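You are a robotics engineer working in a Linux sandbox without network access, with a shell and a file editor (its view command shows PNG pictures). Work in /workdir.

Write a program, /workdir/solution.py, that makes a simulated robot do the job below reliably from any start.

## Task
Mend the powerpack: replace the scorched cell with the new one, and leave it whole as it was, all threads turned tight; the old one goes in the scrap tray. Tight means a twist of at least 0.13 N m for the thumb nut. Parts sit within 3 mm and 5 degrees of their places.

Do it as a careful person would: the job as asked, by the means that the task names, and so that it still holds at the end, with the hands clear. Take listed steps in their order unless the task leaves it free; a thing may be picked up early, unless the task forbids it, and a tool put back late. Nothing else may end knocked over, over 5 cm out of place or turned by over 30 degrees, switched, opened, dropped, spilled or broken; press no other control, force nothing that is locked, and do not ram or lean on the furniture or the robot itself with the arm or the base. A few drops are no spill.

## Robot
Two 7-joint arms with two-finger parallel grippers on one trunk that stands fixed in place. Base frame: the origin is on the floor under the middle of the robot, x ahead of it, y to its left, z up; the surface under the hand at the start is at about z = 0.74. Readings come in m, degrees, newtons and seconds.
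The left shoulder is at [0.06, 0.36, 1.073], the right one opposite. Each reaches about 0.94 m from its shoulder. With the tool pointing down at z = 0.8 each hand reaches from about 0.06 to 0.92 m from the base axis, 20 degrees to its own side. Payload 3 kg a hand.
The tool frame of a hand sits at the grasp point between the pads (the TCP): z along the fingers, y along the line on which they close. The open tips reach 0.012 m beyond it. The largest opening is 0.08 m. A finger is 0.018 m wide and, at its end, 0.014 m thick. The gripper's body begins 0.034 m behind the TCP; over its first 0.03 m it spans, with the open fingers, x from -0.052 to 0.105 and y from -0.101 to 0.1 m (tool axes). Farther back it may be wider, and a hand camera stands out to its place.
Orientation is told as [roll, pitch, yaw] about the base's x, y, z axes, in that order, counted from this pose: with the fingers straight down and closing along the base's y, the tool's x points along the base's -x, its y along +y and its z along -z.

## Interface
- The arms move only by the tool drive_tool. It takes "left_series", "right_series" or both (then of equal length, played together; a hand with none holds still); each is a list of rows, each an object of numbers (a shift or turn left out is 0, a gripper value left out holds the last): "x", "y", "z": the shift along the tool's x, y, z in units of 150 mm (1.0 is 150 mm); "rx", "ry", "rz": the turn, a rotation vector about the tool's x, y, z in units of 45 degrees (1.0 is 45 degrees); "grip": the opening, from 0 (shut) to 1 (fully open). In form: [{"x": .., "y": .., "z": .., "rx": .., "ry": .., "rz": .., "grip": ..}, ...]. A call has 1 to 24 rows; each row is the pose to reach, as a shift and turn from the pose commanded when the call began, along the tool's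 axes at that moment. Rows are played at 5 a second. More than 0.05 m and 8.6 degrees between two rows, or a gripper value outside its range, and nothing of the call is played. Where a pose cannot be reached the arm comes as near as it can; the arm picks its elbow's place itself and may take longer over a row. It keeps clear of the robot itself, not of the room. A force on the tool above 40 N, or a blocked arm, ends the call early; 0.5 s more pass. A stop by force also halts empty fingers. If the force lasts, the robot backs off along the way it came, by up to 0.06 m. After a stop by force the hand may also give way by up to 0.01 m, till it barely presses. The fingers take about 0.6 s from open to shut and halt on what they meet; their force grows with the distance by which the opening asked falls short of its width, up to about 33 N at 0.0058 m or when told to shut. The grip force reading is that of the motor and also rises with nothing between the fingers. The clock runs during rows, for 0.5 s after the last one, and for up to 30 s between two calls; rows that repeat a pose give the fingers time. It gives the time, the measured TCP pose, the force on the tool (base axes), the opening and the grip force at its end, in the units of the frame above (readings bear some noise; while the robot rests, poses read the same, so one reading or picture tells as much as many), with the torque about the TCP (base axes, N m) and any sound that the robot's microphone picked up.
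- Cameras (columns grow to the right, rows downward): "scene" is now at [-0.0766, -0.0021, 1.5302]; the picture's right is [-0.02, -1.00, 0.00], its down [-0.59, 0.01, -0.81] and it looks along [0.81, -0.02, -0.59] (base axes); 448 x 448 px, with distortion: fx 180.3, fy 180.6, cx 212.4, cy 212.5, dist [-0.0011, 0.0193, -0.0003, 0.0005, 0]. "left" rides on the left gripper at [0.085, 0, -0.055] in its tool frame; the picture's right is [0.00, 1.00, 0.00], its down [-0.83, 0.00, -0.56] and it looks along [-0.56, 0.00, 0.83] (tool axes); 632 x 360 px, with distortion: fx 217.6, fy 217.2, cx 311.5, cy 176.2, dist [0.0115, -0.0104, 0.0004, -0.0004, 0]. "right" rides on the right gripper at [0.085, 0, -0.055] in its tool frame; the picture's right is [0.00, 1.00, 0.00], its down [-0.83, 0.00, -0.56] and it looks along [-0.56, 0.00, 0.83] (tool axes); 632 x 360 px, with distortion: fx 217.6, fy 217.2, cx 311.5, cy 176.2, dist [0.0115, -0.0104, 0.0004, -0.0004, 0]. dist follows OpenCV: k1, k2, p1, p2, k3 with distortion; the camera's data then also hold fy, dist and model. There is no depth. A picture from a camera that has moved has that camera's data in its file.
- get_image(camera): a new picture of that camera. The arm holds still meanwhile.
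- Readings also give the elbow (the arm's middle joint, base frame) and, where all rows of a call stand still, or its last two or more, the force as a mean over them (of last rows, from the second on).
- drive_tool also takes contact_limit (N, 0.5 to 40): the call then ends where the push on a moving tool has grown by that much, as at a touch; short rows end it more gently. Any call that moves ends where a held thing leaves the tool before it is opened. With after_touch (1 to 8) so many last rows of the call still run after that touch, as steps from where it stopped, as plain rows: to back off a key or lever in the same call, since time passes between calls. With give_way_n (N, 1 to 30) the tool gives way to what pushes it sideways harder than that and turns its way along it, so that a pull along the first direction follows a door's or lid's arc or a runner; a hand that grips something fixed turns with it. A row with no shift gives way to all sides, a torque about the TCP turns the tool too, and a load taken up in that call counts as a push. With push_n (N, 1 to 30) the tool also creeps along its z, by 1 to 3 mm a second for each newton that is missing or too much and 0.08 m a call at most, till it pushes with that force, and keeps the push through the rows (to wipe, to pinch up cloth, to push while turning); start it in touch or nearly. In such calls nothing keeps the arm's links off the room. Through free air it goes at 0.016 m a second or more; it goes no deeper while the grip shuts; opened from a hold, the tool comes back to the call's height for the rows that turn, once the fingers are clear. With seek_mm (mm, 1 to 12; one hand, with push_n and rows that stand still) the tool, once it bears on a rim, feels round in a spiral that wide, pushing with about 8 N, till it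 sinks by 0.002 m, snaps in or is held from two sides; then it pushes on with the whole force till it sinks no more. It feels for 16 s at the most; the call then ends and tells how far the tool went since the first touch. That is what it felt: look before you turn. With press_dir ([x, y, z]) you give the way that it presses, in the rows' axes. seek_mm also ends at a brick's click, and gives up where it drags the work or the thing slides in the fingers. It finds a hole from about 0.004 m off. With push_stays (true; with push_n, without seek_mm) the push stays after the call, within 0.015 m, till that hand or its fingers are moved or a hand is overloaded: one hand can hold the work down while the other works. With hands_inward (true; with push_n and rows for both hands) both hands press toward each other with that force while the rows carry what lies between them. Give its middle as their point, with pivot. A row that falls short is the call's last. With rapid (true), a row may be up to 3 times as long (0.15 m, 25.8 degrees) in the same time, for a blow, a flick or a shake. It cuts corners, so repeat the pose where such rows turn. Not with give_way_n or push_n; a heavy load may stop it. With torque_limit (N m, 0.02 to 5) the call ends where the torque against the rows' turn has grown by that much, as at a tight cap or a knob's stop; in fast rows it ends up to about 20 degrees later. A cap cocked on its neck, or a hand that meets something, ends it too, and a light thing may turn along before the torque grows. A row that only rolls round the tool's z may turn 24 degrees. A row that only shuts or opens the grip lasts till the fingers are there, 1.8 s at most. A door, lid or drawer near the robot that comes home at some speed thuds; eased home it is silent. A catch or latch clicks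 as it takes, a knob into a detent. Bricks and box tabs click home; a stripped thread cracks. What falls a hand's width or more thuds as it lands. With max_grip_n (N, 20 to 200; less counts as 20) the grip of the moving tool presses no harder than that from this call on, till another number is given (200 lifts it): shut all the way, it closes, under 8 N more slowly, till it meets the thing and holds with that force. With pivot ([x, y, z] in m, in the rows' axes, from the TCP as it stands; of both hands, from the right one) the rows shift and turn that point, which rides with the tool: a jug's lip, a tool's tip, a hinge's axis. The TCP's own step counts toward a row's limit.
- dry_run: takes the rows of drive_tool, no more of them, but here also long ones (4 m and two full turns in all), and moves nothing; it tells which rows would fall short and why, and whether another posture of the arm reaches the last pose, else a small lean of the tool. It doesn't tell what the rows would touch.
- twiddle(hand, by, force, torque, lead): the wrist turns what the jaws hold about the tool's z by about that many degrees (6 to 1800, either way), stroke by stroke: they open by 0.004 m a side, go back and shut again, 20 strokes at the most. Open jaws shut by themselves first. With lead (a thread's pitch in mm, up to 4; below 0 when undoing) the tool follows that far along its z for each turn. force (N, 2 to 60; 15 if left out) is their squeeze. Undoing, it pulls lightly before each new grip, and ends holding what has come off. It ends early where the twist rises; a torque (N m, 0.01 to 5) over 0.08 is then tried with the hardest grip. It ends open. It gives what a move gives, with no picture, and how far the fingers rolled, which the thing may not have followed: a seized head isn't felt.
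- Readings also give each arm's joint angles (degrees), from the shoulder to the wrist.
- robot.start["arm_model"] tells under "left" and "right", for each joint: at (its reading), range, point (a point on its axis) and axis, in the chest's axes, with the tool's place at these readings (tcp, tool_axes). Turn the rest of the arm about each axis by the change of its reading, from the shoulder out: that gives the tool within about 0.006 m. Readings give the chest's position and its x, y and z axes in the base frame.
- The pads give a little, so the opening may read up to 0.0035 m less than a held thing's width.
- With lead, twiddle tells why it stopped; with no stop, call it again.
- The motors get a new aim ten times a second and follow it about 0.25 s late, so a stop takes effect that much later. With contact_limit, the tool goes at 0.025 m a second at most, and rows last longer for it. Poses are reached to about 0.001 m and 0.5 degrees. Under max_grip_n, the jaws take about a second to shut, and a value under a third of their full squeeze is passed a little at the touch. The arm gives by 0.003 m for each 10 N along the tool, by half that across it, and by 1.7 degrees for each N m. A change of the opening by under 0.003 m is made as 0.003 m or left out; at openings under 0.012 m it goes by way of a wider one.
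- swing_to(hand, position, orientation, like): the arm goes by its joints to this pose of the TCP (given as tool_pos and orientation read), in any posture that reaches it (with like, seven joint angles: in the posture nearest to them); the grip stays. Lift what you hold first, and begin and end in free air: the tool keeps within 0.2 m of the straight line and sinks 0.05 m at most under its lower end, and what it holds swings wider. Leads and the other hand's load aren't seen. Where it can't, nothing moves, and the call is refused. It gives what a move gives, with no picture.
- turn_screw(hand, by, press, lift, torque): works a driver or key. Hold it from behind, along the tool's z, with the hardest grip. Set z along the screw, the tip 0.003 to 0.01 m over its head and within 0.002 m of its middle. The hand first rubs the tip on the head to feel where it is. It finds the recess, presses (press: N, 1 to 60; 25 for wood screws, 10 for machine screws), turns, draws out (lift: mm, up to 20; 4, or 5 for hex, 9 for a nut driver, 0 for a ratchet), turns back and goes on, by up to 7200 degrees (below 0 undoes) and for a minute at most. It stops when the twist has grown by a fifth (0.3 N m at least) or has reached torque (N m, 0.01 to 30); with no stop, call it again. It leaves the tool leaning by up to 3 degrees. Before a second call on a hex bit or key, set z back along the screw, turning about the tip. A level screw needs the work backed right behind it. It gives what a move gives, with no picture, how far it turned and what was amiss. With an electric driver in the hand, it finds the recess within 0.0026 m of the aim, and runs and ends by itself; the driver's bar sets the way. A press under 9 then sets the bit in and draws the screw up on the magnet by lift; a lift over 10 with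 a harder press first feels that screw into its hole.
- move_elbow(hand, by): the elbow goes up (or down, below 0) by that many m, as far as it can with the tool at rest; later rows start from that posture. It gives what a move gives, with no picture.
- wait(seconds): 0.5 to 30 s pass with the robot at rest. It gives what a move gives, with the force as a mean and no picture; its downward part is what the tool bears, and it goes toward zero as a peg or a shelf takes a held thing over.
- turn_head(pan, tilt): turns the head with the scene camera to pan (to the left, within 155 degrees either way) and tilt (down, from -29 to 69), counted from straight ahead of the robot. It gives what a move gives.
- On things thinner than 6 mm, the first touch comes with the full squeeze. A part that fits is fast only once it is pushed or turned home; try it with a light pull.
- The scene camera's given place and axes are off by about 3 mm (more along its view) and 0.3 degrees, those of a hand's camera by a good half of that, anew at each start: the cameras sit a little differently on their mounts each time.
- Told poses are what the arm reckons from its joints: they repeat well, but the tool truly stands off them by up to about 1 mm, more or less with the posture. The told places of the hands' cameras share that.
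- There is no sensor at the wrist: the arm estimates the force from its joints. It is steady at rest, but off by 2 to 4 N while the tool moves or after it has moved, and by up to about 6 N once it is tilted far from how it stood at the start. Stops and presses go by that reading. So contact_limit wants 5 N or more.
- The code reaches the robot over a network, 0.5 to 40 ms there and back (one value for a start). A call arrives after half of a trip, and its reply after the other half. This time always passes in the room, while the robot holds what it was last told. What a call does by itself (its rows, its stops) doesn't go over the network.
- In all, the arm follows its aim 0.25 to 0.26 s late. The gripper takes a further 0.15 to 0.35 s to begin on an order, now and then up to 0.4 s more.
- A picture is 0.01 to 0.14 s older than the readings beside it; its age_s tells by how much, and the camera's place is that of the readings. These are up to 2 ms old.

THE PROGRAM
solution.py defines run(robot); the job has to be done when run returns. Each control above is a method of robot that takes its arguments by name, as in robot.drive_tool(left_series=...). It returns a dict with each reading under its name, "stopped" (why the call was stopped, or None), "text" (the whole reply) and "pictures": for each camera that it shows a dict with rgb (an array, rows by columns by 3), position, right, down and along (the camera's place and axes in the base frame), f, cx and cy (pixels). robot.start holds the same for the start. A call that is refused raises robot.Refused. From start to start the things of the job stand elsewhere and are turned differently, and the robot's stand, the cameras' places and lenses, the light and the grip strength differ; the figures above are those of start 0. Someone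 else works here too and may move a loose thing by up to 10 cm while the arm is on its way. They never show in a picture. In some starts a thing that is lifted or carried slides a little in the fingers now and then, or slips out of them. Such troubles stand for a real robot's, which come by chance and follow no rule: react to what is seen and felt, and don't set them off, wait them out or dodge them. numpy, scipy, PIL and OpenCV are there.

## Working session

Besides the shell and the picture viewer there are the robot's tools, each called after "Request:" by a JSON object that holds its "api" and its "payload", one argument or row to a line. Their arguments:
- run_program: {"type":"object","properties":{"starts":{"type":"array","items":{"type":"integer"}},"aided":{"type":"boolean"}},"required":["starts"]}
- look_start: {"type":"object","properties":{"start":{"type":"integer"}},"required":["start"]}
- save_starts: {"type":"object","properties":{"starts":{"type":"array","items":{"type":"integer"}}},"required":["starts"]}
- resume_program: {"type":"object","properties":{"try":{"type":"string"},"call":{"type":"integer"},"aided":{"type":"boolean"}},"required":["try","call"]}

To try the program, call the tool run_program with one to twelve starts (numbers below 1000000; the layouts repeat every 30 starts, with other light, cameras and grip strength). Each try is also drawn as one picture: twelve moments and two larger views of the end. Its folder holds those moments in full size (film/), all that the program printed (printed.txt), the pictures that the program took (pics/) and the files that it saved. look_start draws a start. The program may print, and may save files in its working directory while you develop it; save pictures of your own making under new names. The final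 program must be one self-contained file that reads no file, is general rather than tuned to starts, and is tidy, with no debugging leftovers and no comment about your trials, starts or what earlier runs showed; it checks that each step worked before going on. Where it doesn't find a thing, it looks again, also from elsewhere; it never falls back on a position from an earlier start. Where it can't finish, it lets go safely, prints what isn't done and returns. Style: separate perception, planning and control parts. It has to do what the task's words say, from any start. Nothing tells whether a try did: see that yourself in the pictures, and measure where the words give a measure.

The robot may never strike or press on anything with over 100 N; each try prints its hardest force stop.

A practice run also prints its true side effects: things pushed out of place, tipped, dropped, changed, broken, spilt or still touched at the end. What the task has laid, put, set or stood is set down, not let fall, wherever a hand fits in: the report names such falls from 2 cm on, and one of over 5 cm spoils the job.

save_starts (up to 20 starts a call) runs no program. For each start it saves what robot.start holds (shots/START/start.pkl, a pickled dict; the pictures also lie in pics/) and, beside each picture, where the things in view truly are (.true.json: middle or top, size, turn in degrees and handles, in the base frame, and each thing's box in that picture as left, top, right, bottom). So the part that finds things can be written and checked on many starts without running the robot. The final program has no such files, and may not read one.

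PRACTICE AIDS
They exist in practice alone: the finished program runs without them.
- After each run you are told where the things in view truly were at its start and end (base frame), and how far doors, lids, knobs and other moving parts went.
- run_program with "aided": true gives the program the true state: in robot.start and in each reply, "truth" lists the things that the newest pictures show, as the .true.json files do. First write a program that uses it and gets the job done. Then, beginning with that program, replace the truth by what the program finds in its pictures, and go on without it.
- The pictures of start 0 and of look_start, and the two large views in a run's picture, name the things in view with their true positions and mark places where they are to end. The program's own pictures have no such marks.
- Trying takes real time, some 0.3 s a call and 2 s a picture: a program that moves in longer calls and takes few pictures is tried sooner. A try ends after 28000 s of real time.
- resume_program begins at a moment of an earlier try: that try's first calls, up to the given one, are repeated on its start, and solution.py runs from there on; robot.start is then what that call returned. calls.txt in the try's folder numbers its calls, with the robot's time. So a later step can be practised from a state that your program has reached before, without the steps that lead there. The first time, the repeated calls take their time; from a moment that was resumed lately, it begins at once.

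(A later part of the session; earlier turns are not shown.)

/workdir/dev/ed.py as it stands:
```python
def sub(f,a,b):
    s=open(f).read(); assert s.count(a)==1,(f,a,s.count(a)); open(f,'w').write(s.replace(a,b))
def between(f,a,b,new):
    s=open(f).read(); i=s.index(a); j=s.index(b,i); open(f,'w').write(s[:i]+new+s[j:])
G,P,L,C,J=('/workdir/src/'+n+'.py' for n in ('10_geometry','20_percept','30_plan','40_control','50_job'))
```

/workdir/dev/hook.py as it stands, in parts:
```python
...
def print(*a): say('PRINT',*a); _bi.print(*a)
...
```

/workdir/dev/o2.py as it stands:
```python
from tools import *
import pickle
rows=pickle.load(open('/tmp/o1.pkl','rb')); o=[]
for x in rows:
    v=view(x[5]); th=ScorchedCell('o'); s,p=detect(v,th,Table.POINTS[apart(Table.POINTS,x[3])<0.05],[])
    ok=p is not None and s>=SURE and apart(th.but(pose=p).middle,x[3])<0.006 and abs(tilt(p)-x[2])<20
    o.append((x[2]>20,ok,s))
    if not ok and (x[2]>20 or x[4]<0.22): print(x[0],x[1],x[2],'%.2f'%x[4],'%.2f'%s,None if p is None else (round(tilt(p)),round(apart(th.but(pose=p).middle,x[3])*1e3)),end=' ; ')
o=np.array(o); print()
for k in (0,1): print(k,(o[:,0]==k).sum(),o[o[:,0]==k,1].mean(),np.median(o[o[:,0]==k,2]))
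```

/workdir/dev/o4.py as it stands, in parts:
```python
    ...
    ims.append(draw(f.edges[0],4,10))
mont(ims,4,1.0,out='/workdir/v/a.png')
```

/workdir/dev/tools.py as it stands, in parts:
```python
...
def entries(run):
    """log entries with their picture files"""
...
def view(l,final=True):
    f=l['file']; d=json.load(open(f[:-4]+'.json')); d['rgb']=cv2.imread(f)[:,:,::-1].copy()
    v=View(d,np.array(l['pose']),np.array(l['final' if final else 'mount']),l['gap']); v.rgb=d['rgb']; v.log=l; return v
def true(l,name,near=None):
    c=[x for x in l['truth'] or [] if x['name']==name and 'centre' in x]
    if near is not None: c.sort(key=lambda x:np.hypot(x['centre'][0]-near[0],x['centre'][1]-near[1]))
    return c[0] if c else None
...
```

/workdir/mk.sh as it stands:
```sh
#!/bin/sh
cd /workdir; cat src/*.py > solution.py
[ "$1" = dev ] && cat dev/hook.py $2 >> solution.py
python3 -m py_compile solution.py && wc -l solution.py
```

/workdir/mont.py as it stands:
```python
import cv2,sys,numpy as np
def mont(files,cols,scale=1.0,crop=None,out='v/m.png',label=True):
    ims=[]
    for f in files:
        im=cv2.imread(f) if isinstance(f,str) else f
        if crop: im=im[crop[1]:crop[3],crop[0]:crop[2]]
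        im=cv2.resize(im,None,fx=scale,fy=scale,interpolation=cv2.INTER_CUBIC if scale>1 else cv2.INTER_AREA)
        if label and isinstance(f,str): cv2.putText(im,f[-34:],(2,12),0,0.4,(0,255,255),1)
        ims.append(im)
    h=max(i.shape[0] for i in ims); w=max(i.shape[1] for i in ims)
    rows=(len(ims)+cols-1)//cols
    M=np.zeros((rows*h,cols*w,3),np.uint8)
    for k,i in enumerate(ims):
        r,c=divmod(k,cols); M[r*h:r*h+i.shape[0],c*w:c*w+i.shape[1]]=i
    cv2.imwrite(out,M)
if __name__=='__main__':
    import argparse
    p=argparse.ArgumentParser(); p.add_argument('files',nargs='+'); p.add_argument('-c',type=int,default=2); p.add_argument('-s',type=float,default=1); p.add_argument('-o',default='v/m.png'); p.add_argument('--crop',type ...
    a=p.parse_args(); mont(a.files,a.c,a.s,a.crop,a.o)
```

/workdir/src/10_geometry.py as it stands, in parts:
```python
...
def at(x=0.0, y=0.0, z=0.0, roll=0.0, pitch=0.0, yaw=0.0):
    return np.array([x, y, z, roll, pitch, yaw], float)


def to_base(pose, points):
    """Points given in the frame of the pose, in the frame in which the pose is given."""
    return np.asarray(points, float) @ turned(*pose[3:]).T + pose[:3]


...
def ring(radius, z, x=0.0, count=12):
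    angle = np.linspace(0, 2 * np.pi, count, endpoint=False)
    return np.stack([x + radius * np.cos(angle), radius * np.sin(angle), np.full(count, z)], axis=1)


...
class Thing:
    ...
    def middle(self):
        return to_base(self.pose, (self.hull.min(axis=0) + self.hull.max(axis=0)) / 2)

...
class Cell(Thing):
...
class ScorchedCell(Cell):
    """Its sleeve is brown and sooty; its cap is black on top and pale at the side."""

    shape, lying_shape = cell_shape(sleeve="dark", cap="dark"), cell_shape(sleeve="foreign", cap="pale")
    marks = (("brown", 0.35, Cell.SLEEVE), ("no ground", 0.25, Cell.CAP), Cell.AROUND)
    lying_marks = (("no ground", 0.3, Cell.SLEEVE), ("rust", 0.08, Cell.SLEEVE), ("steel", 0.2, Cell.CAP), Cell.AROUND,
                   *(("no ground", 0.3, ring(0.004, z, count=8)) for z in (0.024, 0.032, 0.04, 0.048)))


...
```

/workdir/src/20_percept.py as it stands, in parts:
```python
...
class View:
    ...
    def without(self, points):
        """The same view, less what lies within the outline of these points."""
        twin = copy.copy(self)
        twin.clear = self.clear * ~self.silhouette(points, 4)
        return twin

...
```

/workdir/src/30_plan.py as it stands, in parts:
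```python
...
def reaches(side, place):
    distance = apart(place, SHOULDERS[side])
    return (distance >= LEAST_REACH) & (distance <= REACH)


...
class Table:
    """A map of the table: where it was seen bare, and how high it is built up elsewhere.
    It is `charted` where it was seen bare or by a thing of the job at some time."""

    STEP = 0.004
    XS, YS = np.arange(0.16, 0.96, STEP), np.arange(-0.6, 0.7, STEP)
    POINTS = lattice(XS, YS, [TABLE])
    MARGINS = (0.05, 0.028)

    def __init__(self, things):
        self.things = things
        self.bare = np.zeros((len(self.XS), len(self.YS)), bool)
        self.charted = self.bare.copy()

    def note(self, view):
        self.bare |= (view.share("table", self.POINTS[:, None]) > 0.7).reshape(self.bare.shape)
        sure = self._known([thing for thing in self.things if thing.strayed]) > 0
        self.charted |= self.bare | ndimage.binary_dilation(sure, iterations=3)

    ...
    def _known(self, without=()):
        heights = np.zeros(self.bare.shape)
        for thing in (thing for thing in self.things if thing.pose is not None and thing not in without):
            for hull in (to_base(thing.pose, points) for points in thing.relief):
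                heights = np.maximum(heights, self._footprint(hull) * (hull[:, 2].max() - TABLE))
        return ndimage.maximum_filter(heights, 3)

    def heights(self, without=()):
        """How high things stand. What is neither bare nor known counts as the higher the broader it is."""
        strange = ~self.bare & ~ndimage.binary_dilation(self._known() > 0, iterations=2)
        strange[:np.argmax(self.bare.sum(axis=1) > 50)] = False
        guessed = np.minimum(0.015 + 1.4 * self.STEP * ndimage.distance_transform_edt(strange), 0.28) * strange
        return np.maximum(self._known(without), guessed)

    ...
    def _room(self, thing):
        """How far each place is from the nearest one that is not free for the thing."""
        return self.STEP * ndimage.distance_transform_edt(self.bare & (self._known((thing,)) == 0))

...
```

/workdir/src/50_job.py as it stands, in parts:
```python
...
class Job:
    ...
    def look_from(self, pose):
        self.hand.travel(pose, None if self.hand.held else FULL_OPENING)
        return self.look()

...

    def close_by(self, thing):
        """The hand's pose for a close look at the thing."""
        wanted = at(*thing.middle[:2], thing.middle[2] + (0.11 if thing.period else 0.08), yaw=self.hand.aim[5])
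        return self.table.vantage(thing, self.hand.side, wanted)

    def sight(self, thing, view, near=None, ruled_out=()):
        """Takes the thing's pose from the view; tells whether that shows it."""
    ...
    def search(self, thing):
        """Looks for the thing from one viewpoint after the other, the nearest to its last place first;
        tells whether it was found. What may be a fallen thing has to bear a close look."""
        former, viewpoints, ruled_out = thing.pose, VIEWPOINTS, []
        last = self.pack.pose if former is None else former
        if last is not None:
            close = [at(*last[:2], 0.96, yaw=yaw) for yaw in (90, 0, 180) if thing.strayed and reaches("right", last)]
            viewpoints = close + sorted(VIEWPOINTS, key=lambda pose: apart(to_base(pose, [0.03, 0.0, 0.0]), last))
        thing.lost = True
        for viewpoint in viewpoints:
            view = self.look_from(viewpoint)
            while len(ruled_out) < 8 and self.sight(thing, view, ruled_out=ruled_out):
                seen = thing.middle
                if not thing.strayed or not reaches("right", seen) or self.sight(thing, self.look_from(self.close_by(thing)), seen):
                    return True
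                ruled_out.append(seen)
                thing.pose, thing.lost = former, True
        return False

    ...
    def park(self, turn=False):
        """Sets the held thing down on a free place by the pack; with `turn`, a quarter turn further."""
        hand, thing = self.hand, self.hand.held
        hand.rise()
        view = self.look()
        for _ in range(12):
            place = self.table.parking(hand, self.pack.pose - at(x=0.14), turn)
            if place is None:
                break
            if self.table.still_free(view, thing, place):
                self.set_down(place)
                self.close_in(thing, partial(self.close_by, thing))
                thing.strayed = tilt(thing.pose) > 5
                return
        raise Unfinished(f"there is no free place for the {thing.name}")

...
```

```bash
cd /workdir/dev; python3 - <<'E'
from ed import *
sub(G,'(("no ground", 0.3, Cell.SLEEVE), ("rust", 0.08,','(("no ground", 0.2, Cell.SLEEVE), ("rust", 0.04,')
sub(G,'*(("no ground", 0.3, ring(0.004, z, count=8)) for z in (0.024, 0.032, 0.04, 0.048)))','*(("no table", 0.4, ring(0.004, z, count=8)) for z in (0.016, 0.024, 0.032, 0.04, 0.048)))')
sub(J,'''    def close_by(self, thing):
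        """The hand's pose for a close look at the thing."""
        wanted = at(*thing.middle[:2], thing.middle[2] + (0.11 if thing.period else 0.08), yaw=self.hand.aim[5])
''','''    def close_by(self, thing, yaw):
        """The hand's pose for a close look at the thing."""
        wanted = at(*thing.middle[:2], thing.middle[2] + (0.11 if thing.period else 0.08), yaw=yaw)
''')
sub(J,'''                seen = thing.middle
                if not thing.strayed or not reaches("right", seen) or self.sight(thing, self.look_from(self.close_by(thing)), seen):
                    return True
''','''                seen = thing.middle
                close_views = (self.look_from(self.close_by(thing, yaw)) for yaw in (90, 0))
                if not thing.strayed or not reaches("right", seen) or any(self.sight(thing, close, seen) for close in close_views):
                    return True
''')
sub(J,'partial(self.close_by, thing))','partial(self.close_by, thing, hand.aim[5]))')
E
python3 o2.py | cut -c1-1000;  python3 l3.py 029 old 3; cd ..; ./mk.sh dev
```

```text
035_start17 187 0 0.20 0.00 None ; 035_start17 221 0 0.20 0.00 None ; 035_start17 255 0 0.20 0.00 None ; 035_start17 311 0 0.20 0.00 None ; 037_start0 182 102 0.22 0.26 (90, 28) ; 037_start0 184 102 0.22 0.39 (90, 6) ; 037_start0 187 102 0.22 0.21 (90, 62) ; 037_start6 164 90 0.22 0.41 (90, 16) ; 
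0 128 0.734375 0.7931972822443079
1 40 0.9 0.6054425817208952
Counter({('old', 'None'): 128, ('old', 'True'): 31, ('old', 'False'): 8})
old 0.3549453669679379 0.529355525970459
1801 solution.py
```

Request:
{"api": "run_program", "payload": {
  "starts": [0,2,7,12,23,25],
  "aided": true
}}

```text
start 0: the program ran to its end; ended at 1253 s after 395 calls; force stops 0; side effects: none; picture: runs/043_start0/film.png
truly, at the start (base frame, m): cell frame middle [0.613, -0.095, 0.81], turned -90.0 degrees; contact lid middle [0.613, -0.095, 0.822], turned -90.0 degrees; new cell middle [0.534, -0.098, 0.773], turned 146.0 degrees; thumb nut middle [0.613, -0.032, 0.836], turned -90.0 degrees; thumb nut middle [0.613, -0.158, 0.836], turned -90.0 degrees; scrap tray top [0.528, 0.032, 0.744], turned 3.0 degrees; grey keycap middle [0.696, 0.142, 0.745], turned -97.0 degrees; orange keycap middle [0.644, 0.142, 0.745], turned -90.0 degrees; orange keycap middle [0.696, 0.19, 0.745], turned -97.0 degrees; grey keycap middle [0.644, 0.19, 0.745], turned -90.0 degrees; cell stand middle [0.613, 0.055, 0.751], turned -90.0 degrees; teal keycap middle [0.696, 0.238, 0.745], turned -83.0 degrees; black knob middle [0.775, 0.205, 0.748], turned -90.0 degrees; teal keycap middle [0.644, 0.238, 0.745], turned -83.0 degrees; swab tube middle [0.52, -0.344, 0.785], turned -90.0 degrees; lens fluid bottle middle [0.53, -0.397, 0.774], turned -90.0 degrees
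truly, at the end (base frame, m): cell frame middle [0.612, -0.094, 0.81], turned -90.0 degrees; contact lid middle [0.612, -0.094, 0.822], turned -90.0 degrees; battery cell middle [0.612, -0.061, 0.781], turned -91.0 degrees; battery cell middle [0.612, -0.083, 0.781], turned -89.0 degrees; new cell middle [0.612, -0.105, 0.781], turned 145.0 degrees; battery cell middle [0.612, -0.128, 0.781], turned -89.0 degrees; thumb nut middle [0.612, -0.031, 0.836], turned -51.0 degrees; thumb nut middle [0.612, -0.157, 0.836], turned -32.0 degrees; scorched cell middle [0.528, 0.034, 0.777], turned -89.0 degrees; scrap tray top [0.528, 0.032, 0.744], turned 3.0 degrees; screen spray middle [0.44, -0.494, 0.795], turned -90.0 degrees; air blower middle [0.435, -0.427, 0.798], turned -90.0 degrees; red lens brush middle [0.43, -0.362, 0.788], turned -90.0 degrees; putty pot middle [0.525, -0.467, 0.769], turned -90.0 degrees; swab tube middle [0.52, -0.344, 0.785], turned -90.0 degrees; lens fluid bottle middle [0.53, -0.397, 0.774], turned -90.0 degrees
While trying to screw the second thumb nut on: the fingers did not get the thumb nut.
The powerpack is mended.

start 2: the program ran to its end; ended at 1161 s after 344 calls; force stops 0; side effects: none; picture: runs/043_start2/film.png
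truly, at the start (base frame, m): cell frame middle [0.613, -0.045, 0.81], turned -90.0 degrees; contact lid middle [0.613, -0.045, 0.822], turned -90.0 degrees; new cell middle [0.729, 0.021, 0.773], turned 128.0 degrees; thumb nut middle [0.613, 0.018, 0.836], turned -90.0 degrees; thumb nut middle [0.613, -0.108, 0.836], turned -90.0 degrees; scrap tray top [0.635, -0.195, 0.744], turned -90.0 degrees; orange keycap middle [0.644, 0.192, 0.745], turned -90.0 degrees; grey keycap middle [0.696, 0.192, 0.745], turned -97.0 degrees; grey keycap middle [0.644, 0.24, 0.745], turned -90.0 degrees; orange keycap middle [0.696, 0.24, 0.745], turned -97.0 degrees; cell stand middle [0.613, 0.105, 0.751], turned -90.0 degrees; teal keycap middle [0.644, 0.288, 0.745], turned -83.0 degrees; teal keycap middle [0.696, 0.288, 0.745], turned -83.0 degrees; black knob middle [0.775, 0.255, 0.748], turned -90.0 degrees; swab tube middle [0.52, -0.294, 0.785], turned -90.0 degrees; lens fluid bottle middle [0.53, -0.347, 0.774], turned -90.0 degrees
truly, at the end (base frame, m): cell frame middle [0.614, -0.045, 0.81], turned -90.0 degrees; contact lid middle [0.614, -0.045, 0.822], turned -90.0 degrees; battery cell middle [0.614, -0.011, 0.781], turned -89.0 degrees; battery cell middle [0.614, -0.033, 0.781], turned -90.0 degrees; new cell middle [0.614, -0.056, 0.781], turned 159.0 degrees; battery cell middle [0.614, -0.079, 0.781], turned -90.0 degrees; thumb nut middle [0.614, 0.018, 0.836], turned -54.0 degrees; thumb nut middle [0.614, -0.108, 0.836], turned 8.0 degrees; scorched cell middle [0.635, -0.193, 0.777], turned -91.0 degrees; scrap tray top [0.635, -0.195, 0.744], turned -90.0 degrees; screen spray middle [0.44, -0.444, 0.795], turned -90.0 degrees; air blower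 middle [0.435, -0.377, 0.798], turned -90.0 degrees; red lens brush middle [0.43, -0.312, 0.788], turned -90.0 degrees; putty pot middle [0.525, -0.417, 0.769], turned -90.0 degrees; lens fluid bottle middle [0.53, -0.347, 0.774], turned -90.0 degrees; swab tube middle [0.52, -0.294, 0.785], turned -90.0 degrees
The powerpack is mended.

start 7: the program ran to its end; ended at 1259 s after 389 calls; force stops 0; side effects: none; picture: runs/043_start7/film.png
truly, at the start (base frame, m): cell frame middle [0.613, 0.005, 0.81], turned -90.0 degrees; contact lid middle [0.613, 0.005, 0.822], turned -90.0 degrees; battery cell middle [0.613, 0.039, 0.781], turned -90.0 degrees; battery cell middle [0.613, 0.016, 0.781], turned -90.0 degrees; new cell middle [0.723, 0.049, 0.773], turned -110.0 degrees; battery cell middle [0.613, -0.029, 0.781], turned -90.0 degrees; thumb nut middle [0.613, 0.068, 0.836], turned -90.0 degrees; thumb nut middle [0.613, -0.058, 0.836], turned -90.0 degrees; scorched cell middle [0.613, -0.006, 0.781], turned -90.0 degrees; scrap tray top [0.635, -0.145, 0.744], turned -90.0 degrees; swab tube middle [0.52, -0.244, 0.785], turned -90.0 degrees; lens fluid bottle middle [0.53, -0.297, 0.774], turned -90.0 degrees; scrap tray middle [0.635, -0.145, 0.752], turned -90.0 degrees; cleaning caddy middle [0.533, -0.322, 0.752], turned -90.0 degrees; red lens brush middle [0.43, -0.262, 0.788], turned -90.0 degrees; putty pot middle [0.525, -0.367, 0.769], turned -90.0 degrees
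truly, at the end (base frame, m): cell frame middle [0.614, 0.004, 0.81], turned -90.0 degrees; contact lid middle [0.614, 0.004, 0.822], turned -90.0 degrees; battery cell middle [0.614, 0.038, 0.781], turned -90.0 degrees; battery cell middle [0.614, 0.015, 0.781], turned -90.0 degrees; new cell middle [0.614, -0.007, 0.781], turned -65.0 degrees; battery cell middle [0.614, -0.03, 0.781], turned -90.0 degrees; thumb nut middle [0.614, 0.067, 0.836], turned -57.0 degrees; thumb nut middle [0.614, -0.059, 0.836], turned 19.0 degrees; scorched cell middle [0.635, -0.143, 0.777], turned -90.0 degrees; scrap tray top [0.635, -0.145, 0.744], turned -90.0 degrees; screen spray middle [0.44, -0.394, 0.795], turned -90.0 degrees; air blower middle [0.435, -0.327, 0.798], turned -90.0 degrees; putty pot middle [0.525, -0.367, 0.769], turned -90.0 degrees; red lens brush middle [0.43, -0.262, 0.788], turned -90.0 degrees; lens fluid bottle middle [0.53, -0.297, 0.774], turned -90.0 degrees; swab tube middle [0.52, -0.244, 0.785], turned -90.0 degrees
The powerpack is mended.

start 12: the program ran to its end; ended at 1284 s after 411 calls; force stops 0; side effects: none; picture: runs/043_start12/film.png
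truly, at the start (base frame, m): cell frame middle [0.563, -0.045, 0.81], turned -90.0 degrees; contact lid middle [0.563, -0.045, 0.822], turned -90.0 degrees; battery cell middle [0.563, -0.011, 0.781], turned -90.0 degrees; battery cell middle [0.563, -0.034, 0.781], turned -90.0 degrees; new cell middle [0.555, 0.188, 0.773], turned 158.0 degrees; battery cell middle [0.563, -0.079, 0.781], turned -90.0 degrees; thumb nut middle [0.563, 0.018, 0.836], turned -90.0 degrees; thumb nut middle [0.563, -0.108, 0.836], turned -90.0 degrees; scorched cell middle [0.563, -0.056, 0.781], turned -90.0 degrees; scrap tray top [0.656, -0.09, 0.744], turned -8.0 degrees; swab tube middle [0.47, -0.294, 0.785], turned -90.0 degrees; red lens brush middle [0.38, -0.312, 0.788], turned -90.0 degrees; lens fluid bottle middle [0.48, -0.347, 0.774], turned -90.0 degrees; air blower middle [0.385, -0.377, 0.798], turned -90.0 degrees; cleaning caddy middle [0.483, -0.372, 0.752], turned -90.0 degrees; putty pot middle [0.475, -0.417, 0.769], turned -90.0 degrees
truly, at the end (base frame, m): cell frame middle [0.563, -0.045, 0.81], turned -90.0 degrees; contact lid middle [0.563, -0.045, 0.822], turned -90.0 degrees; battery cell middle [0.563, -0.011, 0.781], turned -90.0 degrees; battery cell middle [0.563, -0.034, 0.781], turned -90.0 degrees; new cell middle [0.563, -0.056, 0.781], turned 158.0 degrees; battery cell middle [0.563, -0.079, 0.781], turned -90.0 degrees; thumb nut middle [0.564, 0.018, 0.836], turned -68.0 degrees; thumb nut middle [0.563, -0.108, 0.836], turned -72.0 degrees; scorched cell middle [0.657, -0.089, 0.777], turned -104.0 degrees; scrap tray top [0.656, -0.09, 0.744], turned -8.0 degrees; screen spray middle [0.39, -0.444, 0.795], turned -90.0 degrees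; air blower middle [0.385, -0.377, 0.798], turned -90.0 degrees; putty pot middle [0.475, -0.417, 0.769], turned -90.0 degrees; red lens brush middle [0.38, -0.312, 0.788], turned -90.0 degrees; lens fluid bottle middle [0.48, -0.347, 0.774], turned -90.0 degrees; swab tube middle [0.47, -0.294, 0.785], turned -90.0 degrees
While trying to screw the second thumb nut on: the fingers did not get the thumb nut.
The powerpack is mended.

start 23: the program ran to its end; ended at 1515 s after 548 calls; force stops 0; side effects: none; picture: runs/043_start23/film.png
truly, at the start (base frame, m): cell frame middle [0.563, 0.105, 0.81], turned -90.0 degrees; contact lid middle [0.563, 0.105, 0.822], turned -90.0 degrees; new cell middle [0.466, 0.157, 0.773], turned -65.0 degrees; thumb nut middle [0.563, 0.168, 0.836], turned -90.0 degrees; thumb nut middle [0.563, 0.042, 0.836], turned -90.0 degrees; scrap tray top [0.612, -0.035, 0.744], turned -77.0 degrees; swab tube middle [0.47, -0.144, 0.785], turned -90.0 degrees; cell stand middle [0.563, 0.255, 0.751], turned -90.0 degrees; lens fluid bottle middle [0.48, -0.197, 0.774], turned -90.0 degrees; red lens brush middle [0.38, -0.162, 0.788], turned -90.0 degrees; orange keycap middle [0.593, 0.342, 0.745], turned -90.0 degrees; grey keycap middle [0.593, 0.39, 0.745], turned -90.0 degrees; grey keycap middle [0.646, 0.342, 0.745], turned -97.0 degrees; cleaning caddy middle [0.483, -0.222, 0.752], turned -90.0 degrees; scrap tray middle [0.612, -0.035, 0.752], turned -77.0 degrees; air blower middle [0.385, -0.227, 0.798], turned -90.0 degrees
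truly, at the end (base frame, m): cell frame middle [0.563, 0.105, 0.81], turned -90.0 degrees; contact lid middle [0.563, 0.105, 0.822], turned -90.0 degrees; battery cell middle [0.563, 0.139, 0.781], turned -90.0 degrees; battery cell middle [0.563, 0.116, 0.781], turned -90.0 degrees; new cell middle [0.563, 0.094, 0.781], turned -33.0 degrees; battery cell middle [0.563, 0.071, 0.781], turned -90.0 degrees; thumb nut middle [0.563, 0.168, 0.836], turned -58.0 degrees; thumb nut middle [0.563, 0.042, 0.836], turned 13.0 degrees; scorched cell middle [0.611, -0.033, 0.777], turned -91.0 degrees; scrap tray top [0.612, -0.035, 0.744], turned -77.0 degrees; screen spray middle [0.39, -0.294, 0.795], turned -90.0 degrees; putty pot middle [0.475, -0.267, 0.769], turned -90.0 degrees; air blower middle [0.385, -0.227, 0.798], turned -90.0 degrees; keypad base middle [0.595, 0.59, 0.755], turned -90.0 degrees
While trying to put the new cell in: the new cell has left the fingers.
While trying to put the new cell in: the new cell has left the fingers.
While trying to put the new cell in: the right hand did not get to its place (out of reach).
The powerpack is mended.

start 25: the program ran to its end; ended at 554 s after 130 calls; force stops 0; side effects: bp frame is still touched; picture: runs/043_start25/film.png
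truly, at the start (base frame, m): cell frame middle [0.613, 0.005, 0.81], turned -90.0 degrees; contact lid middle [0.613, 0.005, 0.822], turned -90.0 degrees; battery cell middle [0.613, 0.039, 0.781], turned -90.0 degrees; battery cell middle [0.613, 0.017, 0.781], turned -90.0 degrees; new cell middle [0.517, 0.173, 0.773], turned 72.0 degrees; battery cell middle [0.613, -0.029, 0.781], turned -90.0 degrees; thumb nut middle [0.613, 0.068, 0.836], turned -90.0 degrees; thumb nut middle [0.613, -0.058, 0.836], turned -90.0 degrees; scorched cell middle [0.613, -0.006, 0.781], turned -90.0 degrees; scrap tray top [0.524, 0.006, 0.744], turned 11.0 degrees; grey keycap middle [0.643, 0.29, 0.745], turned -90.0 degrees; teal keycap middle [0.643, 0.338, 0.745], turned -83.0 degrees; orange keycap middle [0.644, 0.242, 0.745], turned -90.0 degrees; orange keycap middle [0.696, 0.29, 0.745], turned -97.0 degrees; teal keycap middle [0.696, 0.338, 0.745], turned -83.0 degrees; grey keycap middle [0.696, 0.242, 0.745], turned -97.0 degrees
truly, at the end (base frame, m): cell frame middle [0.611, 0.005, 0.87], turned -91.0 degrees; contact lid middle [0.405, 0.249, 0.747], turned -91.0 degrees; battery cell middle [0.612, 0.039, 0.781], turned -91.0 degrees; battery cell middle [0.611, 0.016, 0.781], turned -91.0 degrees; new cell middle [0.517, 0.173, 0.773], turned 72.0 degrees; battery cell middle [0.611, -0.029, 0.781], turned -91.0 degrees; thumb nut middle [0.465, 0.116, 0.746], turned 7.0 degrees; thumb nut middle [0.449, -0.1, 0.746], turned 5.0 degrees; scorched cell middle [0.611, -0.006, 0.781], turned -91.0 degrees; scrap tray top [0.524, 0.006, 0.744], turned 11.0 degrees; powerpack base middle [0.611, 0.005, 0.79], turned -91.0 degrees; scrap tray middle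 [0.524, 0.006, 0.752], turned 11.0 degrees; cell stand middle [0.613, 0.155, 0.751], turned -90.0 degrees; powerpack leaflet middle [0.871, 0.021, 0.873], turned -94.0 degrees; orange keycap middle [0.644, 0.242, 0.745], turned -90.0 degrees; swab tube middle [0.52, -0.244, 0.785], turned -90.0 degrees
Stopped: there is no free place for the frame.
While clearing the hands: there is no free place for the frame.
While clearing the hands: there is no free place for the frame.
While clearing the hands: there is no free place for the frame.
Not done: take the frame off; put the scorched cell in the tray; put the new cell in; put the frame back; put the lid back; screw the first thumb nut on; screw the second thumb nut on; tighten the first thumb nut; tighten the second thumb nut; see that the scorched cell is still in the tray.
```

```bash
cd /workdir; for s in 0 12; do grep -B7 -A12 'did not get the thumb' runs/043_start$s/trace.txt | cut -c1-170; echo; done; grep -A45 -m1 'insert_new' runs/043_start23/trace.txt | cut -c1-190
```

```text
 735.4   #263 touch 6.3 over 842.2 [603.7 -158.4 848.5 | 0.0 -0.1 86.6]
 799.5   #266 twiddle 1080.0 0.12 -> 1080.0 [0.6023, -0.1587, 0.8459] [-0.7, -0.2, -93.9] None
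 861.8   #269 twiddle 900.0 0.12 -> 900.0 [0.6103, -0.1577, 0.8443] [-0.5, -0.8, -94.3] None
 870.6   #276 pack [611.6 -95.1 740.0 | 0.0 0.0 90.0] lid {-1: 0.3} true [0.611, -0.095, 0.79] yaw -90.0 tilt 0
 870.6 #276 replace_nut 1
 870.6 #276 pick_up thumb nut None
 879.2   #280 sight thumb nut True [444.4 -68.1 740.0 | 0.0 0.0 0.0] true [0.444, -0.069, 0.746] yaw -48.0 tilt 0
 887.8 PRINT While trying to screw the second thumb nut on: the fingers did not get the thumb nut.
 893.8   #291 pack [611.1 -95.2 740.0 | 0.0 0.0 90.0] lid {-1: 0.3} true [0.611, -0.095, 0.79] yaw -90.0 tilt 0
 893.8 #291 replace_nut 1
 893.8 #291 pick_up thumb nut None
 902.8   #295 sight thumb nut True [484.1 -146.3 740.0 | 0.0 0.0 0.0] true [0.484, -0.146, 0.746] yaw -46.0 tilt 0
 910.0   #299 sight thumb nut True [484.3 -146.0 740.0 | 0.0 0.0 0.0] true [0.484, -0.146, 0.746] yaw -46.0 tilt 0
 915.7   #303 take r 0.0197 [-0.1 0.0 -14.0 | -0.0 -0.1 0.0] hand 0 30
 917.0 #304 seat [63.0 0.0 95.0 | 0.0 0.0 0.0] 0.099 0.002
 924.5   #310 hold same [-0.1 0.0 -14.0 | -0.0 -0.1 0.0] centre [610.8 -32.2 871.4] true [0.611, -0.032, 0.872] yaw 15.0 tilt 0
 930.4   #315 touch 6.6 over 842.0 [611.2 -32.0 848.6 | 0.1 0.0 90.3]
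 994.4   #318 twiddle 1080.0 0.12 -> 1080.0 [0.6126, -0.0316, 0.8464] [-0.7, 0.7, -90.9] None
1053.7   #319 twiddle 1080.0 0.12 -> 910.0 [0.6125, -0.0287, 0.8442] [-0.2, 0.9, -101.1] None
1088.9   #322 twiddle 1080.0 0.12 -> 210.0 [0.6138, -0.0314, 0.8431] [0.2, 0.5, 80.4] the twist at the wrist rose to the torque asked for

 797.3   #297 touch 6.2 over 842.1 [558.0 -108.0 848.3 | 0.0 0.0 88.2]
 863.2   #300 twiddle 1080.0 0.12 -> 1080.0 [0.5567, -0.1083, 0.8455] [-0.8, -0.5, -92.3] None
 926.5   #303 twiddle 900.0 0.12 -> 900.0 [0.5608, -0.108, 0.8434] [-0.3, -0.9, -93.4] None
 935.1   #310 pack [561.7 -46.1 740.0 | 0.0 0.0 91.6] lid {-1: 0.0} true [0.562, -0.045, 0.79] yaw -89.0 tilt 0
 935.1 #310 replace_nut 1
 935.1 #310 pick_up thumb nut None
 943.6   #314 sight thumb nut True [400.3 -119.8 740.0 | 0.0 0.0 0.0] true [0.4, -0.12, 0.746] yaw 0.0 tilt 0
 950.3 PRINT While trying to screw the second thumb nut on: the fingers did not get the thumb nut.
 956.1   #323 pack [562.1 -46.0 740.0 | 0.0 0.0 91.7] lid {-1: -0.1} true [0.562, -0.045, 0.79] yaw -89.0 tilt 0
 956.1 #323 replace_nut 1
 956.1 #323 pick_up thumb nut None
 964.9   #327 sight thumb nut True [356.9 -85.7 740.0 | 0.0 0.0 0.0] true [0.356, -0.085, 0.746] yaw -2.0 tilt 0
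 970.8   #331 sight thumb nut True [356.5 -85.1 740.0 | 0.0 0.0 0.0] true [0.356, -0.085, 0.746] yaw -2.0 tilt 0
 978.1   #337 take r 0.0199 [0.3 0.0 -14.3 | -0.0 -0.1 0.0] hand 0 90
 979.4 #338 seat [63.0 0.0 95.0 | 0.0 0.0 0.0] 0.099 0.002
 986.2   #344 hold same [0.3 0.0 -14.3 | -0.0 -0.1 0.0] centre [560.   17.  871.4] true [0.56, 0.017, 0.872] yaw 0.0 tilt 0
 992.2   #349 touch 6.6 over 842.3 [560.0 17.6 848.9 | 0.0 0.3 91.8]
1059.4   #352 twiddle 1080.0 0.12 -> 1080.0 [0.5611, 0.0166, 0.8469] [-0.8, 0.1, -88.7] None
1122.0   #355 twiddle 1080.0 0.12 -> 900.0 [0.5639, 0.0176, 0.8453] [-0.4, 0.0, -89.4] None
1156.7   #356 twiddle 1080.0 0.12 -> 235.0 [0.5636, 0.0187, 0.8452] [0.5, 0.1, 78.0] the twist at the wrist rose to the torque asked for

 604.8 #162 insert_new
 604.8 #162 pick_up new cell None
 610.3   #166 sight new cell True [465.8 155.6 740.0 | 0.0 0.0 0.0] true [0.466, 0.157, 0.773] yaw -65.0 tilt 0
 618.0   #172 take r 0.0174 [-0.3 0.0 -62.8 | 0.0 0.2 0.0] hand -0 60
 619.3 #173 seat [-11.3 0.0 8.0 | 0.0 0.0 0.0] 0.036 0.008
 622.8   #175 STOP drive_tool stopped in row 4 (right hand): the held thing left the tool; the commanded pose is now the measured one [0.4694, 0.1179, 0.9521] [0.1, 0.6, 0.7] 0.0
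 622.8   #175 ['heard: thud']
 624.1 PRINT While trying to put the new cell in: the new cell has left the fingers.
 628.0   #179 pack [560.3 104.4 740.0 | 0.0 0.0 90.9] o-oo {} true [0.561, 0.105, 0.79] yaw -89.0 tilt 0
 628.0 #179 search new cell
 632.5   #182 sight new cell True [444.7 198.6 748.8 | 0.0 -90.0 206.3] true [0.476, 0.213, 0.749] yaw -64.0 tilt 90
 638.4   #186 sight new cell True [445.7 198.5 748.8 | 0.0 -90.0 206.4] true [0.476, 0.213, 0.749] yaw -64.0 tilt 90
 638.4 #186 insert_new
 638.4 #186 pick_up new cell None
 644.9   #190 sight new cell True [445.2 198.4 748.8 | 0.0 -90.0 206.1] true [0.476, 0.213, 0.749] yaw -64.0 tilt 90
 652.5   #196 take r 0.0655 [0.5 45.5 -4.5 | 90.0 -89.7 0.0] hand -0 116
 655.6 #199 set_down [400.0 204.0 748.8 | 0.0 -90.0 180.0]
 666.8   #204 touch 7.9 over 745.3 [446.1 204.1 753.2 | 0.0 -0.4 89.9]
 674.9   #210 sight new cell True [411.7 205.5 748.8 | 0.0 -90.0 180.4] true [0.445, 0.206, 0.749] yaw -90.0 tilt 90
 676.4 #211 pick_up new cell None
 683.2   #214 sight new cell True [410.4 204.2 748.8 | 0.0 -90.0 180.4] true [0.445, 0.206, 0.749] yaw -90.0 tilt 90
 696.2   #222 take r 0.0168 [45.6 -0.0 -23.8 | 0.0 -70.0 -0.0] hand -20 181
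 699.2 #225 set_down [464.0 148.0 739.0 | 0.0 -0.0 120.0]
 713.7   #231 touch 7.3 over 782.0 [460.8 154.3 789.3 | 0.4 70.1 120.4]
 723.8   #238 sight new cell True [464.2 147.9 740.0 | 0.0 0.0 0.0] true [0.464, 0.149, 0.773] yaw 160.0 tilt 0
 725.1 #239 pick_up new cell None
 729.0   #242 sight new cell True [463.5 148.1 740.0 | 0.0 0.0 0.0] true [0.464, 0.149, 0.773] yaw 160.0 tilt 0
 734.4   #246 take r 0.0171 [0.1 0.0 -62.5 | 0.0 -0.3 -0.0] hand 0 60
 735.7 #247 seat [-11.3 0.0 8.0 | 0.0 0.0 0.0] 0.036 0.008
 738.7   #249 STOP drive_tool stopped in row 4 (right hand): the held thing left the tool; the commanded pose is now the measured one [0.4682, 0.1199, 0.9517] [-0.2, 1.3, 0.8] 0.0
 738.7   #249 ['heard: thud']
 739.9 PRINT While trying to put the new cell in: the new cell has left the fingers.
 743.7   #253 pack [560.1 104.2 740.0 | 0.0 0.0 90.8] o-oo {} true [0.561, 0.105, 0.79] yaw -89.0 tilt 0
 743.7 #253 search new cell
 748.3   #256 sight new cell True [456.2 137.1 748.8 | 0.0 -90.0 3.8] true [0.424, 0.135, 0.749] yaw 94.0 tilt 90
 754.0   #260 sight new cell True [456.9 138.1 748.8 | 0.0 -90.0 3.9] true [0.424, 0.135, 0.749] yaw 94.0 tilt 90
 754.0 #260 insert_new
 754.0 #260 pick_up new cell None
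 755.5   #262 sight new cell True [456.8 138.1 748.8 | 0.0 -90.0 4.1] true [0.424, 0.135, 0.749] yaw 94.0 tilt 90
 763.0   #268 take r 0.0655 [0.9 -45.5 -5.5 | 90.0 -89.9 180.0] hand 0 94
 766.1 #271 set_down [468.0 152.0 748.8 | 0.0 -90.0 330.0]
 777.5   #276 touch 7.9 over 746.3 [428.2 174.5 754.2 | 0.0 0.1 60.1]
 785.6   #282 sight new cell True [456.9 158.4 748.8 | 0.0 -90.0 330.2] true [0.428, 0.175, 0.749] yaw 60.0 tilt 90
 790.7   #286 sight new cell True [457.0 158.3 748.8 | 0.0 -90.0 330.3] true [0.428, 0.175, 0.749] yaw 60.0 tilt 90
 792.2 #287 pick_up new cell None
 798.8   #290 sight new cell True [457.6 158.0 748.8 | 0.0 -90.0 330.5] true [0.428, 0.175, 0.749] yaw 60.0 tilt 90
```

```bash
cd /workdir/dev; cat > m1.py <<'E'
from tools import *
run=sys.argv[1]; E=entries(run); T=Table([])
for l in E:
    if l['n']>int(sys.argv[2]): break
    v=view(l)
    if l['held']:
        th={'lid':Lid,'frame':Frame,'thumb nut':Nut,'new cell':Cell,'scorched cell':ScorchedCell}[l['held']]('x'); v=v.without(to_base(np.array(l['pose']),to_base(np.array(l['hold']),th.hull)))
    T.note(v)
im=np.uint8(T.bare[::-1,::-1]*200)[:,:,None].repeat(3,2).copy()
ok=(reaches('right',T.POINTS)&(T.POINTS[:,0]>0.33)).reshape(T.bare.shape)[::-1,::-1]; im[ok,1]+=50
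cv2.imwrite('/workdir/v/a.png',cv2.resize(im,None,fx=3,fy=3,interpolation=cv2.INTER_NEAREST))
E
python3 m1.py 043_start25 200
```

```text
(no output)
```

View /workdir/v/a.png

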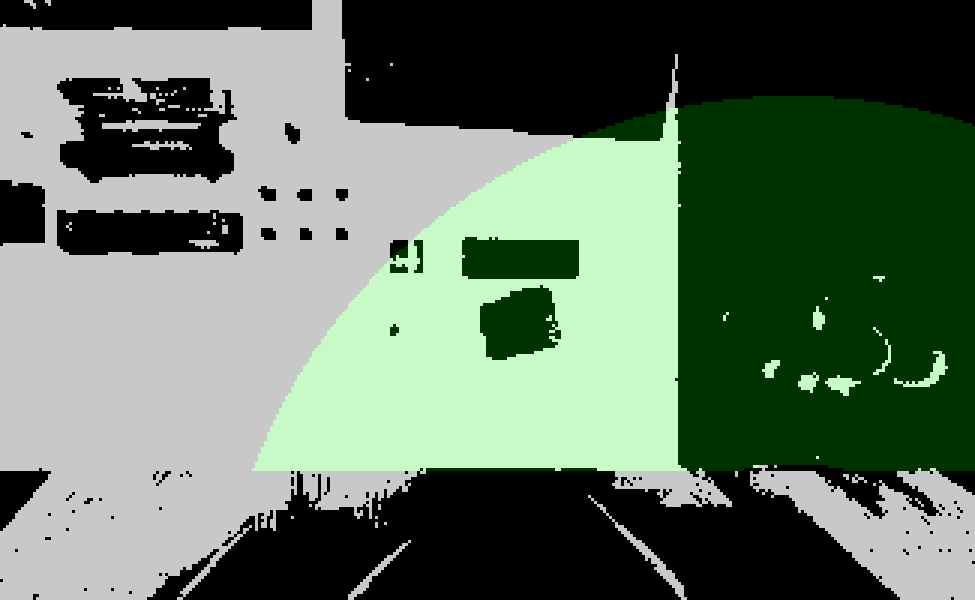

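```bash
cd /workdir; grep -B12 -A16 'out of reach' runs/043_start23/trace.txt | cut -c1-190; for s in 0 2 7 12 23; do grep -E 'set_down' runs/043_start$s/trace.txt | sed 's/.*set_down//; s/\.0//g' | head -5 | tr '\n' ' '; echo; done
```

```text
 754.0 #260 insert_new
 754.0 #260 pick_up new cell None
 755.5   #262 sight new cell True [456.8 138.1 748.8 | 0.0 -90.0 4.1] true [0.424, 0.135, 0.749] yaw 94.0 tilt 90
 763.0   #268 take r 0.0655 [0.9 -45.5 -5.5 | 90.0 -89.9 180.0] hand 0 94
 766.1 #271 set_down [468.0 152.0 748.8 | 0.0 -90.0 330.0]
 777.5   #276 touch 7.9 over 746.3 [428.2 174.5 754.2 | 0.0 0.1 60.1]
 785.6   #282 sight new cell True [456.9 158.4 748.8 | 0.0 -90.0 330.2] true [0.428, 0.175, 0.749] yaw 60.0 tilt 90
 790.7   #286 sight new cell True [457.0 158.3 748.8 | 0.0 -90.0 330.3] true [0.428, 0.175, 0.749] yaw 60.0 tilt 90
 792.2 #287 pick_up new cell None
 798.8   #290 sight new cell True [457.6 158.0 748.8 | 0.0 -90.0 330.5] true [0.428, 0.175, 0.749] yaw 60.0 tilt 90
 811.6   #298 take r 0.0171 [46.3 0.0 -23.7 | 0.0 -69.9 -0.0] hand -20 -30
 814.6 #301 set_down [464.0 148.0 739.0 | 0.0 0.0 120.0]
 820.4   #303 ['right hand out of reach, approached as far as the arm can: row 19 (row 19: the arm is stretched; short by 0.004 m and 7.0 degrees)']
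 821.7 PRINT While trying to put the new cell in: the right hand did not get to its place (out of reach).
 822.6 #306 set_down [464.0 148.0 739.0 | 0.0 0.0 120.0]
 835.1   #312 touch 8.7 over 782.6 [460.4 153.9 791.3 | -0.5 69.8 119.6]
 845.0   #319 sight new cell True [464.0 147.4 740.0 | 0.0 0.0 0.0] true [0.464, 0.149, 0.773] yaw -70.0 tilt 0
 851.3   #323 pack [560.4 104.3 740.0 | 0.0 0.0 90.9] o-oo {} true [0.561, 0.105, 0.79] yaw -89.0 tilt 0
 851.3 #323 insert_new
 851.3 #323 pick_up new cell None
 856.7   #327 sight new cell True [463.2 148.0 740.0 | 0.0 0.0 0.0] true [0.464, 0.149, 0.773] yaw -70.0 tilt 0
 864.3   #333 take r 0.0171 [-0.4 0.0 -63.1 | -0.0 -0.2 -0.0] hand 0 60
 865.7 #334 seat [-11.3 0.0 8.0 | 0.0 0.0 0.0] 0.036 0.008
 872.2   #340 hold same [-0.4 0.0 -63.1 | -0.0 -0.2 -0.0] centre [560.5  92.8 898.2] true [0.561, 0.094, 0.898] yaw -32.0 tilt 0
 881.4   #345 touch 7.0 over 804.1 [561.0 93.8 811.1 | 0.1 0.3 90.9]
 888.0   #350 pack [560.4 104.3 740.0 | 0.0 0.0 90.8] oooo {} true [0.561, 0.105, 0.79] yaw -89.0 tilt 0
 888.0 #350 replace_frame
 888.0 #350 pick_up frame [0.0 0.0 66.0 | 0.0 0.0 0.0]
 894.9   #354 sight frame True [343.2 72.7 740.0 | 0.0 0.0 90.7] true [0.344, 0.073, 0.744] yaw -89.0 tilt 0
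 901.5   #359 take r 0.0336 [0.3 -0.0 -13.5 | 0.0 -0.3 0.0] hand 0 91
 [408 -136 740 | 0 0 180]  [444 -68 740 | 0 0 120]  [744 -96 741 | 0 0 86.8]  [404 104 740 | 0 0 87.1]  [527.9 33.9 744 | 0 0 90] 
 [472 -44 740 | 0 0 180]  [452 -120 740 | 0 0 180]  [460 88 741 | 0 0 1.7]  [634.6 -192.4 744 | 0 0 90] 
 [472 4 740 | 0 0 180]  [404 44 740 | 0 0 180]  [464 148 741 | 0 0 0.5]  [456 -80 740 | 0 0 0.7]  [635.2 -142.6 744 | 0 0 90] 
 [420 -44 740 | 0 0 180]  [400 -120 740 | 0 0 180]  [356 84 741 | 0 0 89]  [656.4 -88.8 744 | 0 0 75]  [456 100 741 | 0 0 88.8] 
 [408 100 740 | 0 0 180]  [408 20 740 | 0 0 180]  [412 320 741 | 0 0 0.9]  [344 72 740 | 0 0 91.2]  [611 -33.6 744 | 0 0 90] 
```

```bash
cd /workdir/dev; python3 - <<'E'
from ed import *
sub(L,'''        strange[:np.argmax(self.bare.sum(axis=1) > 50)] = False
''','''        strange[:self._edge()] = False
''')
sub(L,'''    def heights(self, without=()):''','''    def _edge(self):
        """The row of the map at which the table begins; the floor in front of it may look like it."""
        ahead = self.bare[:, np.abs(self.YS) < 0.15].mean(axis=1) > 0.7
        return np.argmax(ndimage.binary_opening(ahead, iterations=3))

    def heights(self, without=()):''')
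sub(L,'MARGINS = (0.05, 0.028)','MARGINS = (0.05, 0.028, 0.014)')
sub(L,'''        return self.STEP * ndimage.distance_transform_edt(self.bare & (self._known((thing,)) == 0))''',
'''        free = self.bare & (self._known((thing,)) == 0)
        free[:self._edge()] = False
        return self.STEP * ndimage.distance_transform_edt(free)''')
E
cat > m2.py <<'E'
from tools import *
for r in sorted(glob.glob('/workdir/runs/043_*')+glob.glob('/workdir/runs/037_*')+glob.glob('/workdir/runs/035_*')):
    T=Table([]); o=[]
    for l in entries(r)[:40]:
        if l['held']: continue
        T.note(view(l)); o.append(T.XS[T._edge()])
        p=true(l,'powerpack base') or locals().get('p')
    print(r[-10:],'%.3f'%p['centre'][0],'%.3f %.3f %.3f'%(o[3],o[9],o[-1]),end=' | ')
E
python3 m2.py; grep -n -E 'LANDED|DROP' ../runs/037_start5/trace.txt | cut -c1-200
cat > x_res.py <<'E'

_note0=Table.note
def _note1(self,view):
    _note0(self,view)
    if not hasattr(self,'n'): self.n=0
    self.n+=1
    if self.n<12: self.charted|=ndimage.binary_dilation(self.bare,iterations=10)
Table.note=_note1
E
cd ..; ./mk.sh dev dev/x_res.py; sed -n 118,126p runs/037_start5/calls.txt | cut -c1-150
```

```text
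35_start12 0.519 0.288 0.288 0.288 | 35_start14 0.559 0.288 0.284 0.232 | 35_start15 0.563 0.288 0.288 0.284 | 35_start16 0.513 0.288 0.236 0.216 | 35_start17 0.563 0.288 0.288 0.288 | 35_start18 0.513 0.288 0.240 0.236 | 35_start19 0.559 0.288 0.284 0.284 | 35_start20 0.498 0.288 0.288 0.288 | 35_start21 0.512 0.288 0.272 0.224 | 35_start22 0.561 0.288 0.288 0.284 | 35_start23 0.561 0.288 0.288 0.252 | 035_start3 0.510 0.288 0.236 0.236 | 037_start0 0.612 0.336 0.336 0.336 | 037_start1 0.561 0.288 0.284 0.284 | 37_start10 0.507 0.288 0.236 0.236 | 037_start2 0.611 0.336 0.336 0.336 | 37_start24 0.509 0.288 0.240 0.236 | 37_start25 0.610 0.336 0.336 0.336 | 37_start26 0.511 0.288 0.236 0.236 | 37_start27 0.559 0.288 0.288 0.288 | 037_start4 0.612 0.336 0.336 0.336 | 037_start5 0.560 0.288 0.288 0.288 | 037_start6 0.512 0.292 0.236 0.236 | 037_start8 0.560 0.288 0.288 0.288 | 043_start0 0.607 0.336 0.336 0.336 | 43_start12 0.559 0.288 0.288 0.288 | 043_start2 0.613 0.336 0.336 0.336 | 43_start23 0.561 0.288 0.288 0.284 | 43_start25 0.611 0.336 0.336 0.336 | 043_start7 0.612 0.336 0.336 0.336 | 8: 247.7 DROP thumb nut off 11 dir 228 v 12
9: 262.0 LANDED #56 thumb nut own [-57.  -7. 100.] tilt 43 yaw 92.0 [0.825, 0.855] []
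15: 482.9 DROP thumb nut off 13 dir 131 v -12
16: 497.1 LANDED #94 thumb nut own [70. 18. 14.] tilt 0 yaw 87.0 [0.748, 0.761] []
19: 534.6 DROP lid off 16 dir 223 v -25
20: 546.4 LANDED #122 contact lid own [-30.  80.   7.] tilt 180 yaw -73.0 [0.74, 0.755] [([0.511, 0.025, 0.756], 156)]
23: 582.9 DROP scorched cell off 4 dir 158 v 12
24: 597.4 LANDED #151 scorched cell own [-150.  104.    9.] tilt 90 yaw 73.0 [0.737, 0.761] []
1816 solution.py
118 539.6 s drive_tool
119 542.9 s drive_tool
120 543.0 s get_image
121 546.4 s drive_tool
122 546.4 s get_image
123 548.4 s drive_tool
124 549.9 s drive_tool
125 550.0 s get_image
126 553.4 s drive_tool
```

Request:
{"api": "resume_program", "payload": {
  "try": "037_start5",
  "call": 121,
  "aided": true
}}

```text
start 5: the program ran to its end; ended at 632 s after 35 calls; force stops 0; side effects: none; picture: runs/044_start5/film.png
truly, at the start (base frame, m): cell frame middle [0.563, 0.055, 0.81], turned -90.0 degrees; contact lid middle [0.563, 0.055, 0.822], turned -90.0 degrees; battery cell middle [0.563, 0.089, 0.781], turned -90.0 degrees; battery cell middle [0.563, 0.066, 0.781], turned -90.0 degrees; new cell middle [0.466, -0.009, 0.773], turned 30.0 degrees; battery cell middle [0.563, 0.021, 0.781], turned -90.0 degrees; thumb nut middle [0.563, 0.118, 0.836], turned -90.0 degrees; thumb nut middle [0.563, -0.008, 0.836], turned -90.0 degrees; scorched cell middle [0.563, 0.044, 0.781], turned -90.0 degrees; scrap tray top [0.597, -0.095, 0.744], turned 168.0 degrees; swab tube middle [0.47, -0.194, 0.785], turned -90.0 degrees; lens fluid bottle middle [0.48, -0.247, 0.774], turned -90.0 degrees; red lens brush middle [0.38, -0.212, 0.788], turned -90.0 degrees; putty pot middle [0.475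, -0.317, 0.769], turned -90.0 degrees; cleaning caddy middle [0.483, -0.272, 0.752], turned -90.0 degrees; air blower middle [0.385, -0.277, 0.798], turned -90.0 degrees
truly, at the end (base frame, m): cell frame middle [0.511, 0.025, 0.756], turned -82.0 degrees; contact lid middle [0.479, 0.026, 0.747], turned -73.0 degrees; battery cell middle [0.561, 0.087, 0.781], turned -91.0 degrees; battery cell middle [0.56, 0.065, 0.781], turned -91.0 degrees; new cell middle [0.412, -0.096, 0.749], turned -97.0 degrees; battery cell middle [0.559, 0.02, 0.781], turned -92.0 degrees; thumb nut middle [0.547, 0.123, 0.754], turned 87.0 degrees; thumb nut middle [0.341, -0.025, 0.746], turned -55.0 degrees; scorched cell middle [0.559, 0.042, 0.781], turned -92.0 degrees; scrap tray top [0.597, -0.095, 0.744], turned 168.0 degrees; screen spray middle [0.39, -0.344, 0.795], turned -90.0 degrees; air blower middle [0.385, -0.277, 0.798], turned -90.0 degrees; putty pot middle [0.475, -0.317, 0.769], turned -90.0 degrees; red lens brush middle [0.38, -0.212, 0.788], turned -90.0 degrees; keypad base middle [0.595, 0.54, 0.755], turned -90.0 degrees; lens fluid bottle middle [0.48, -0.247, 0.774], turned -90.0 degrees
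Stopped: the powerpack is not to be seen.
Not done: take the first thumb nut off; take the second thumb nut off; take the lid off; take the frame off; put the scorched cell in the tray; put the new cell in; put the frame back; put the lid back; screw the first thumb nut on; screw the second thumb nut on; tighten the first thumb nut; tighten the second thumb nut; see that the scorched cell is still in the tray.
```

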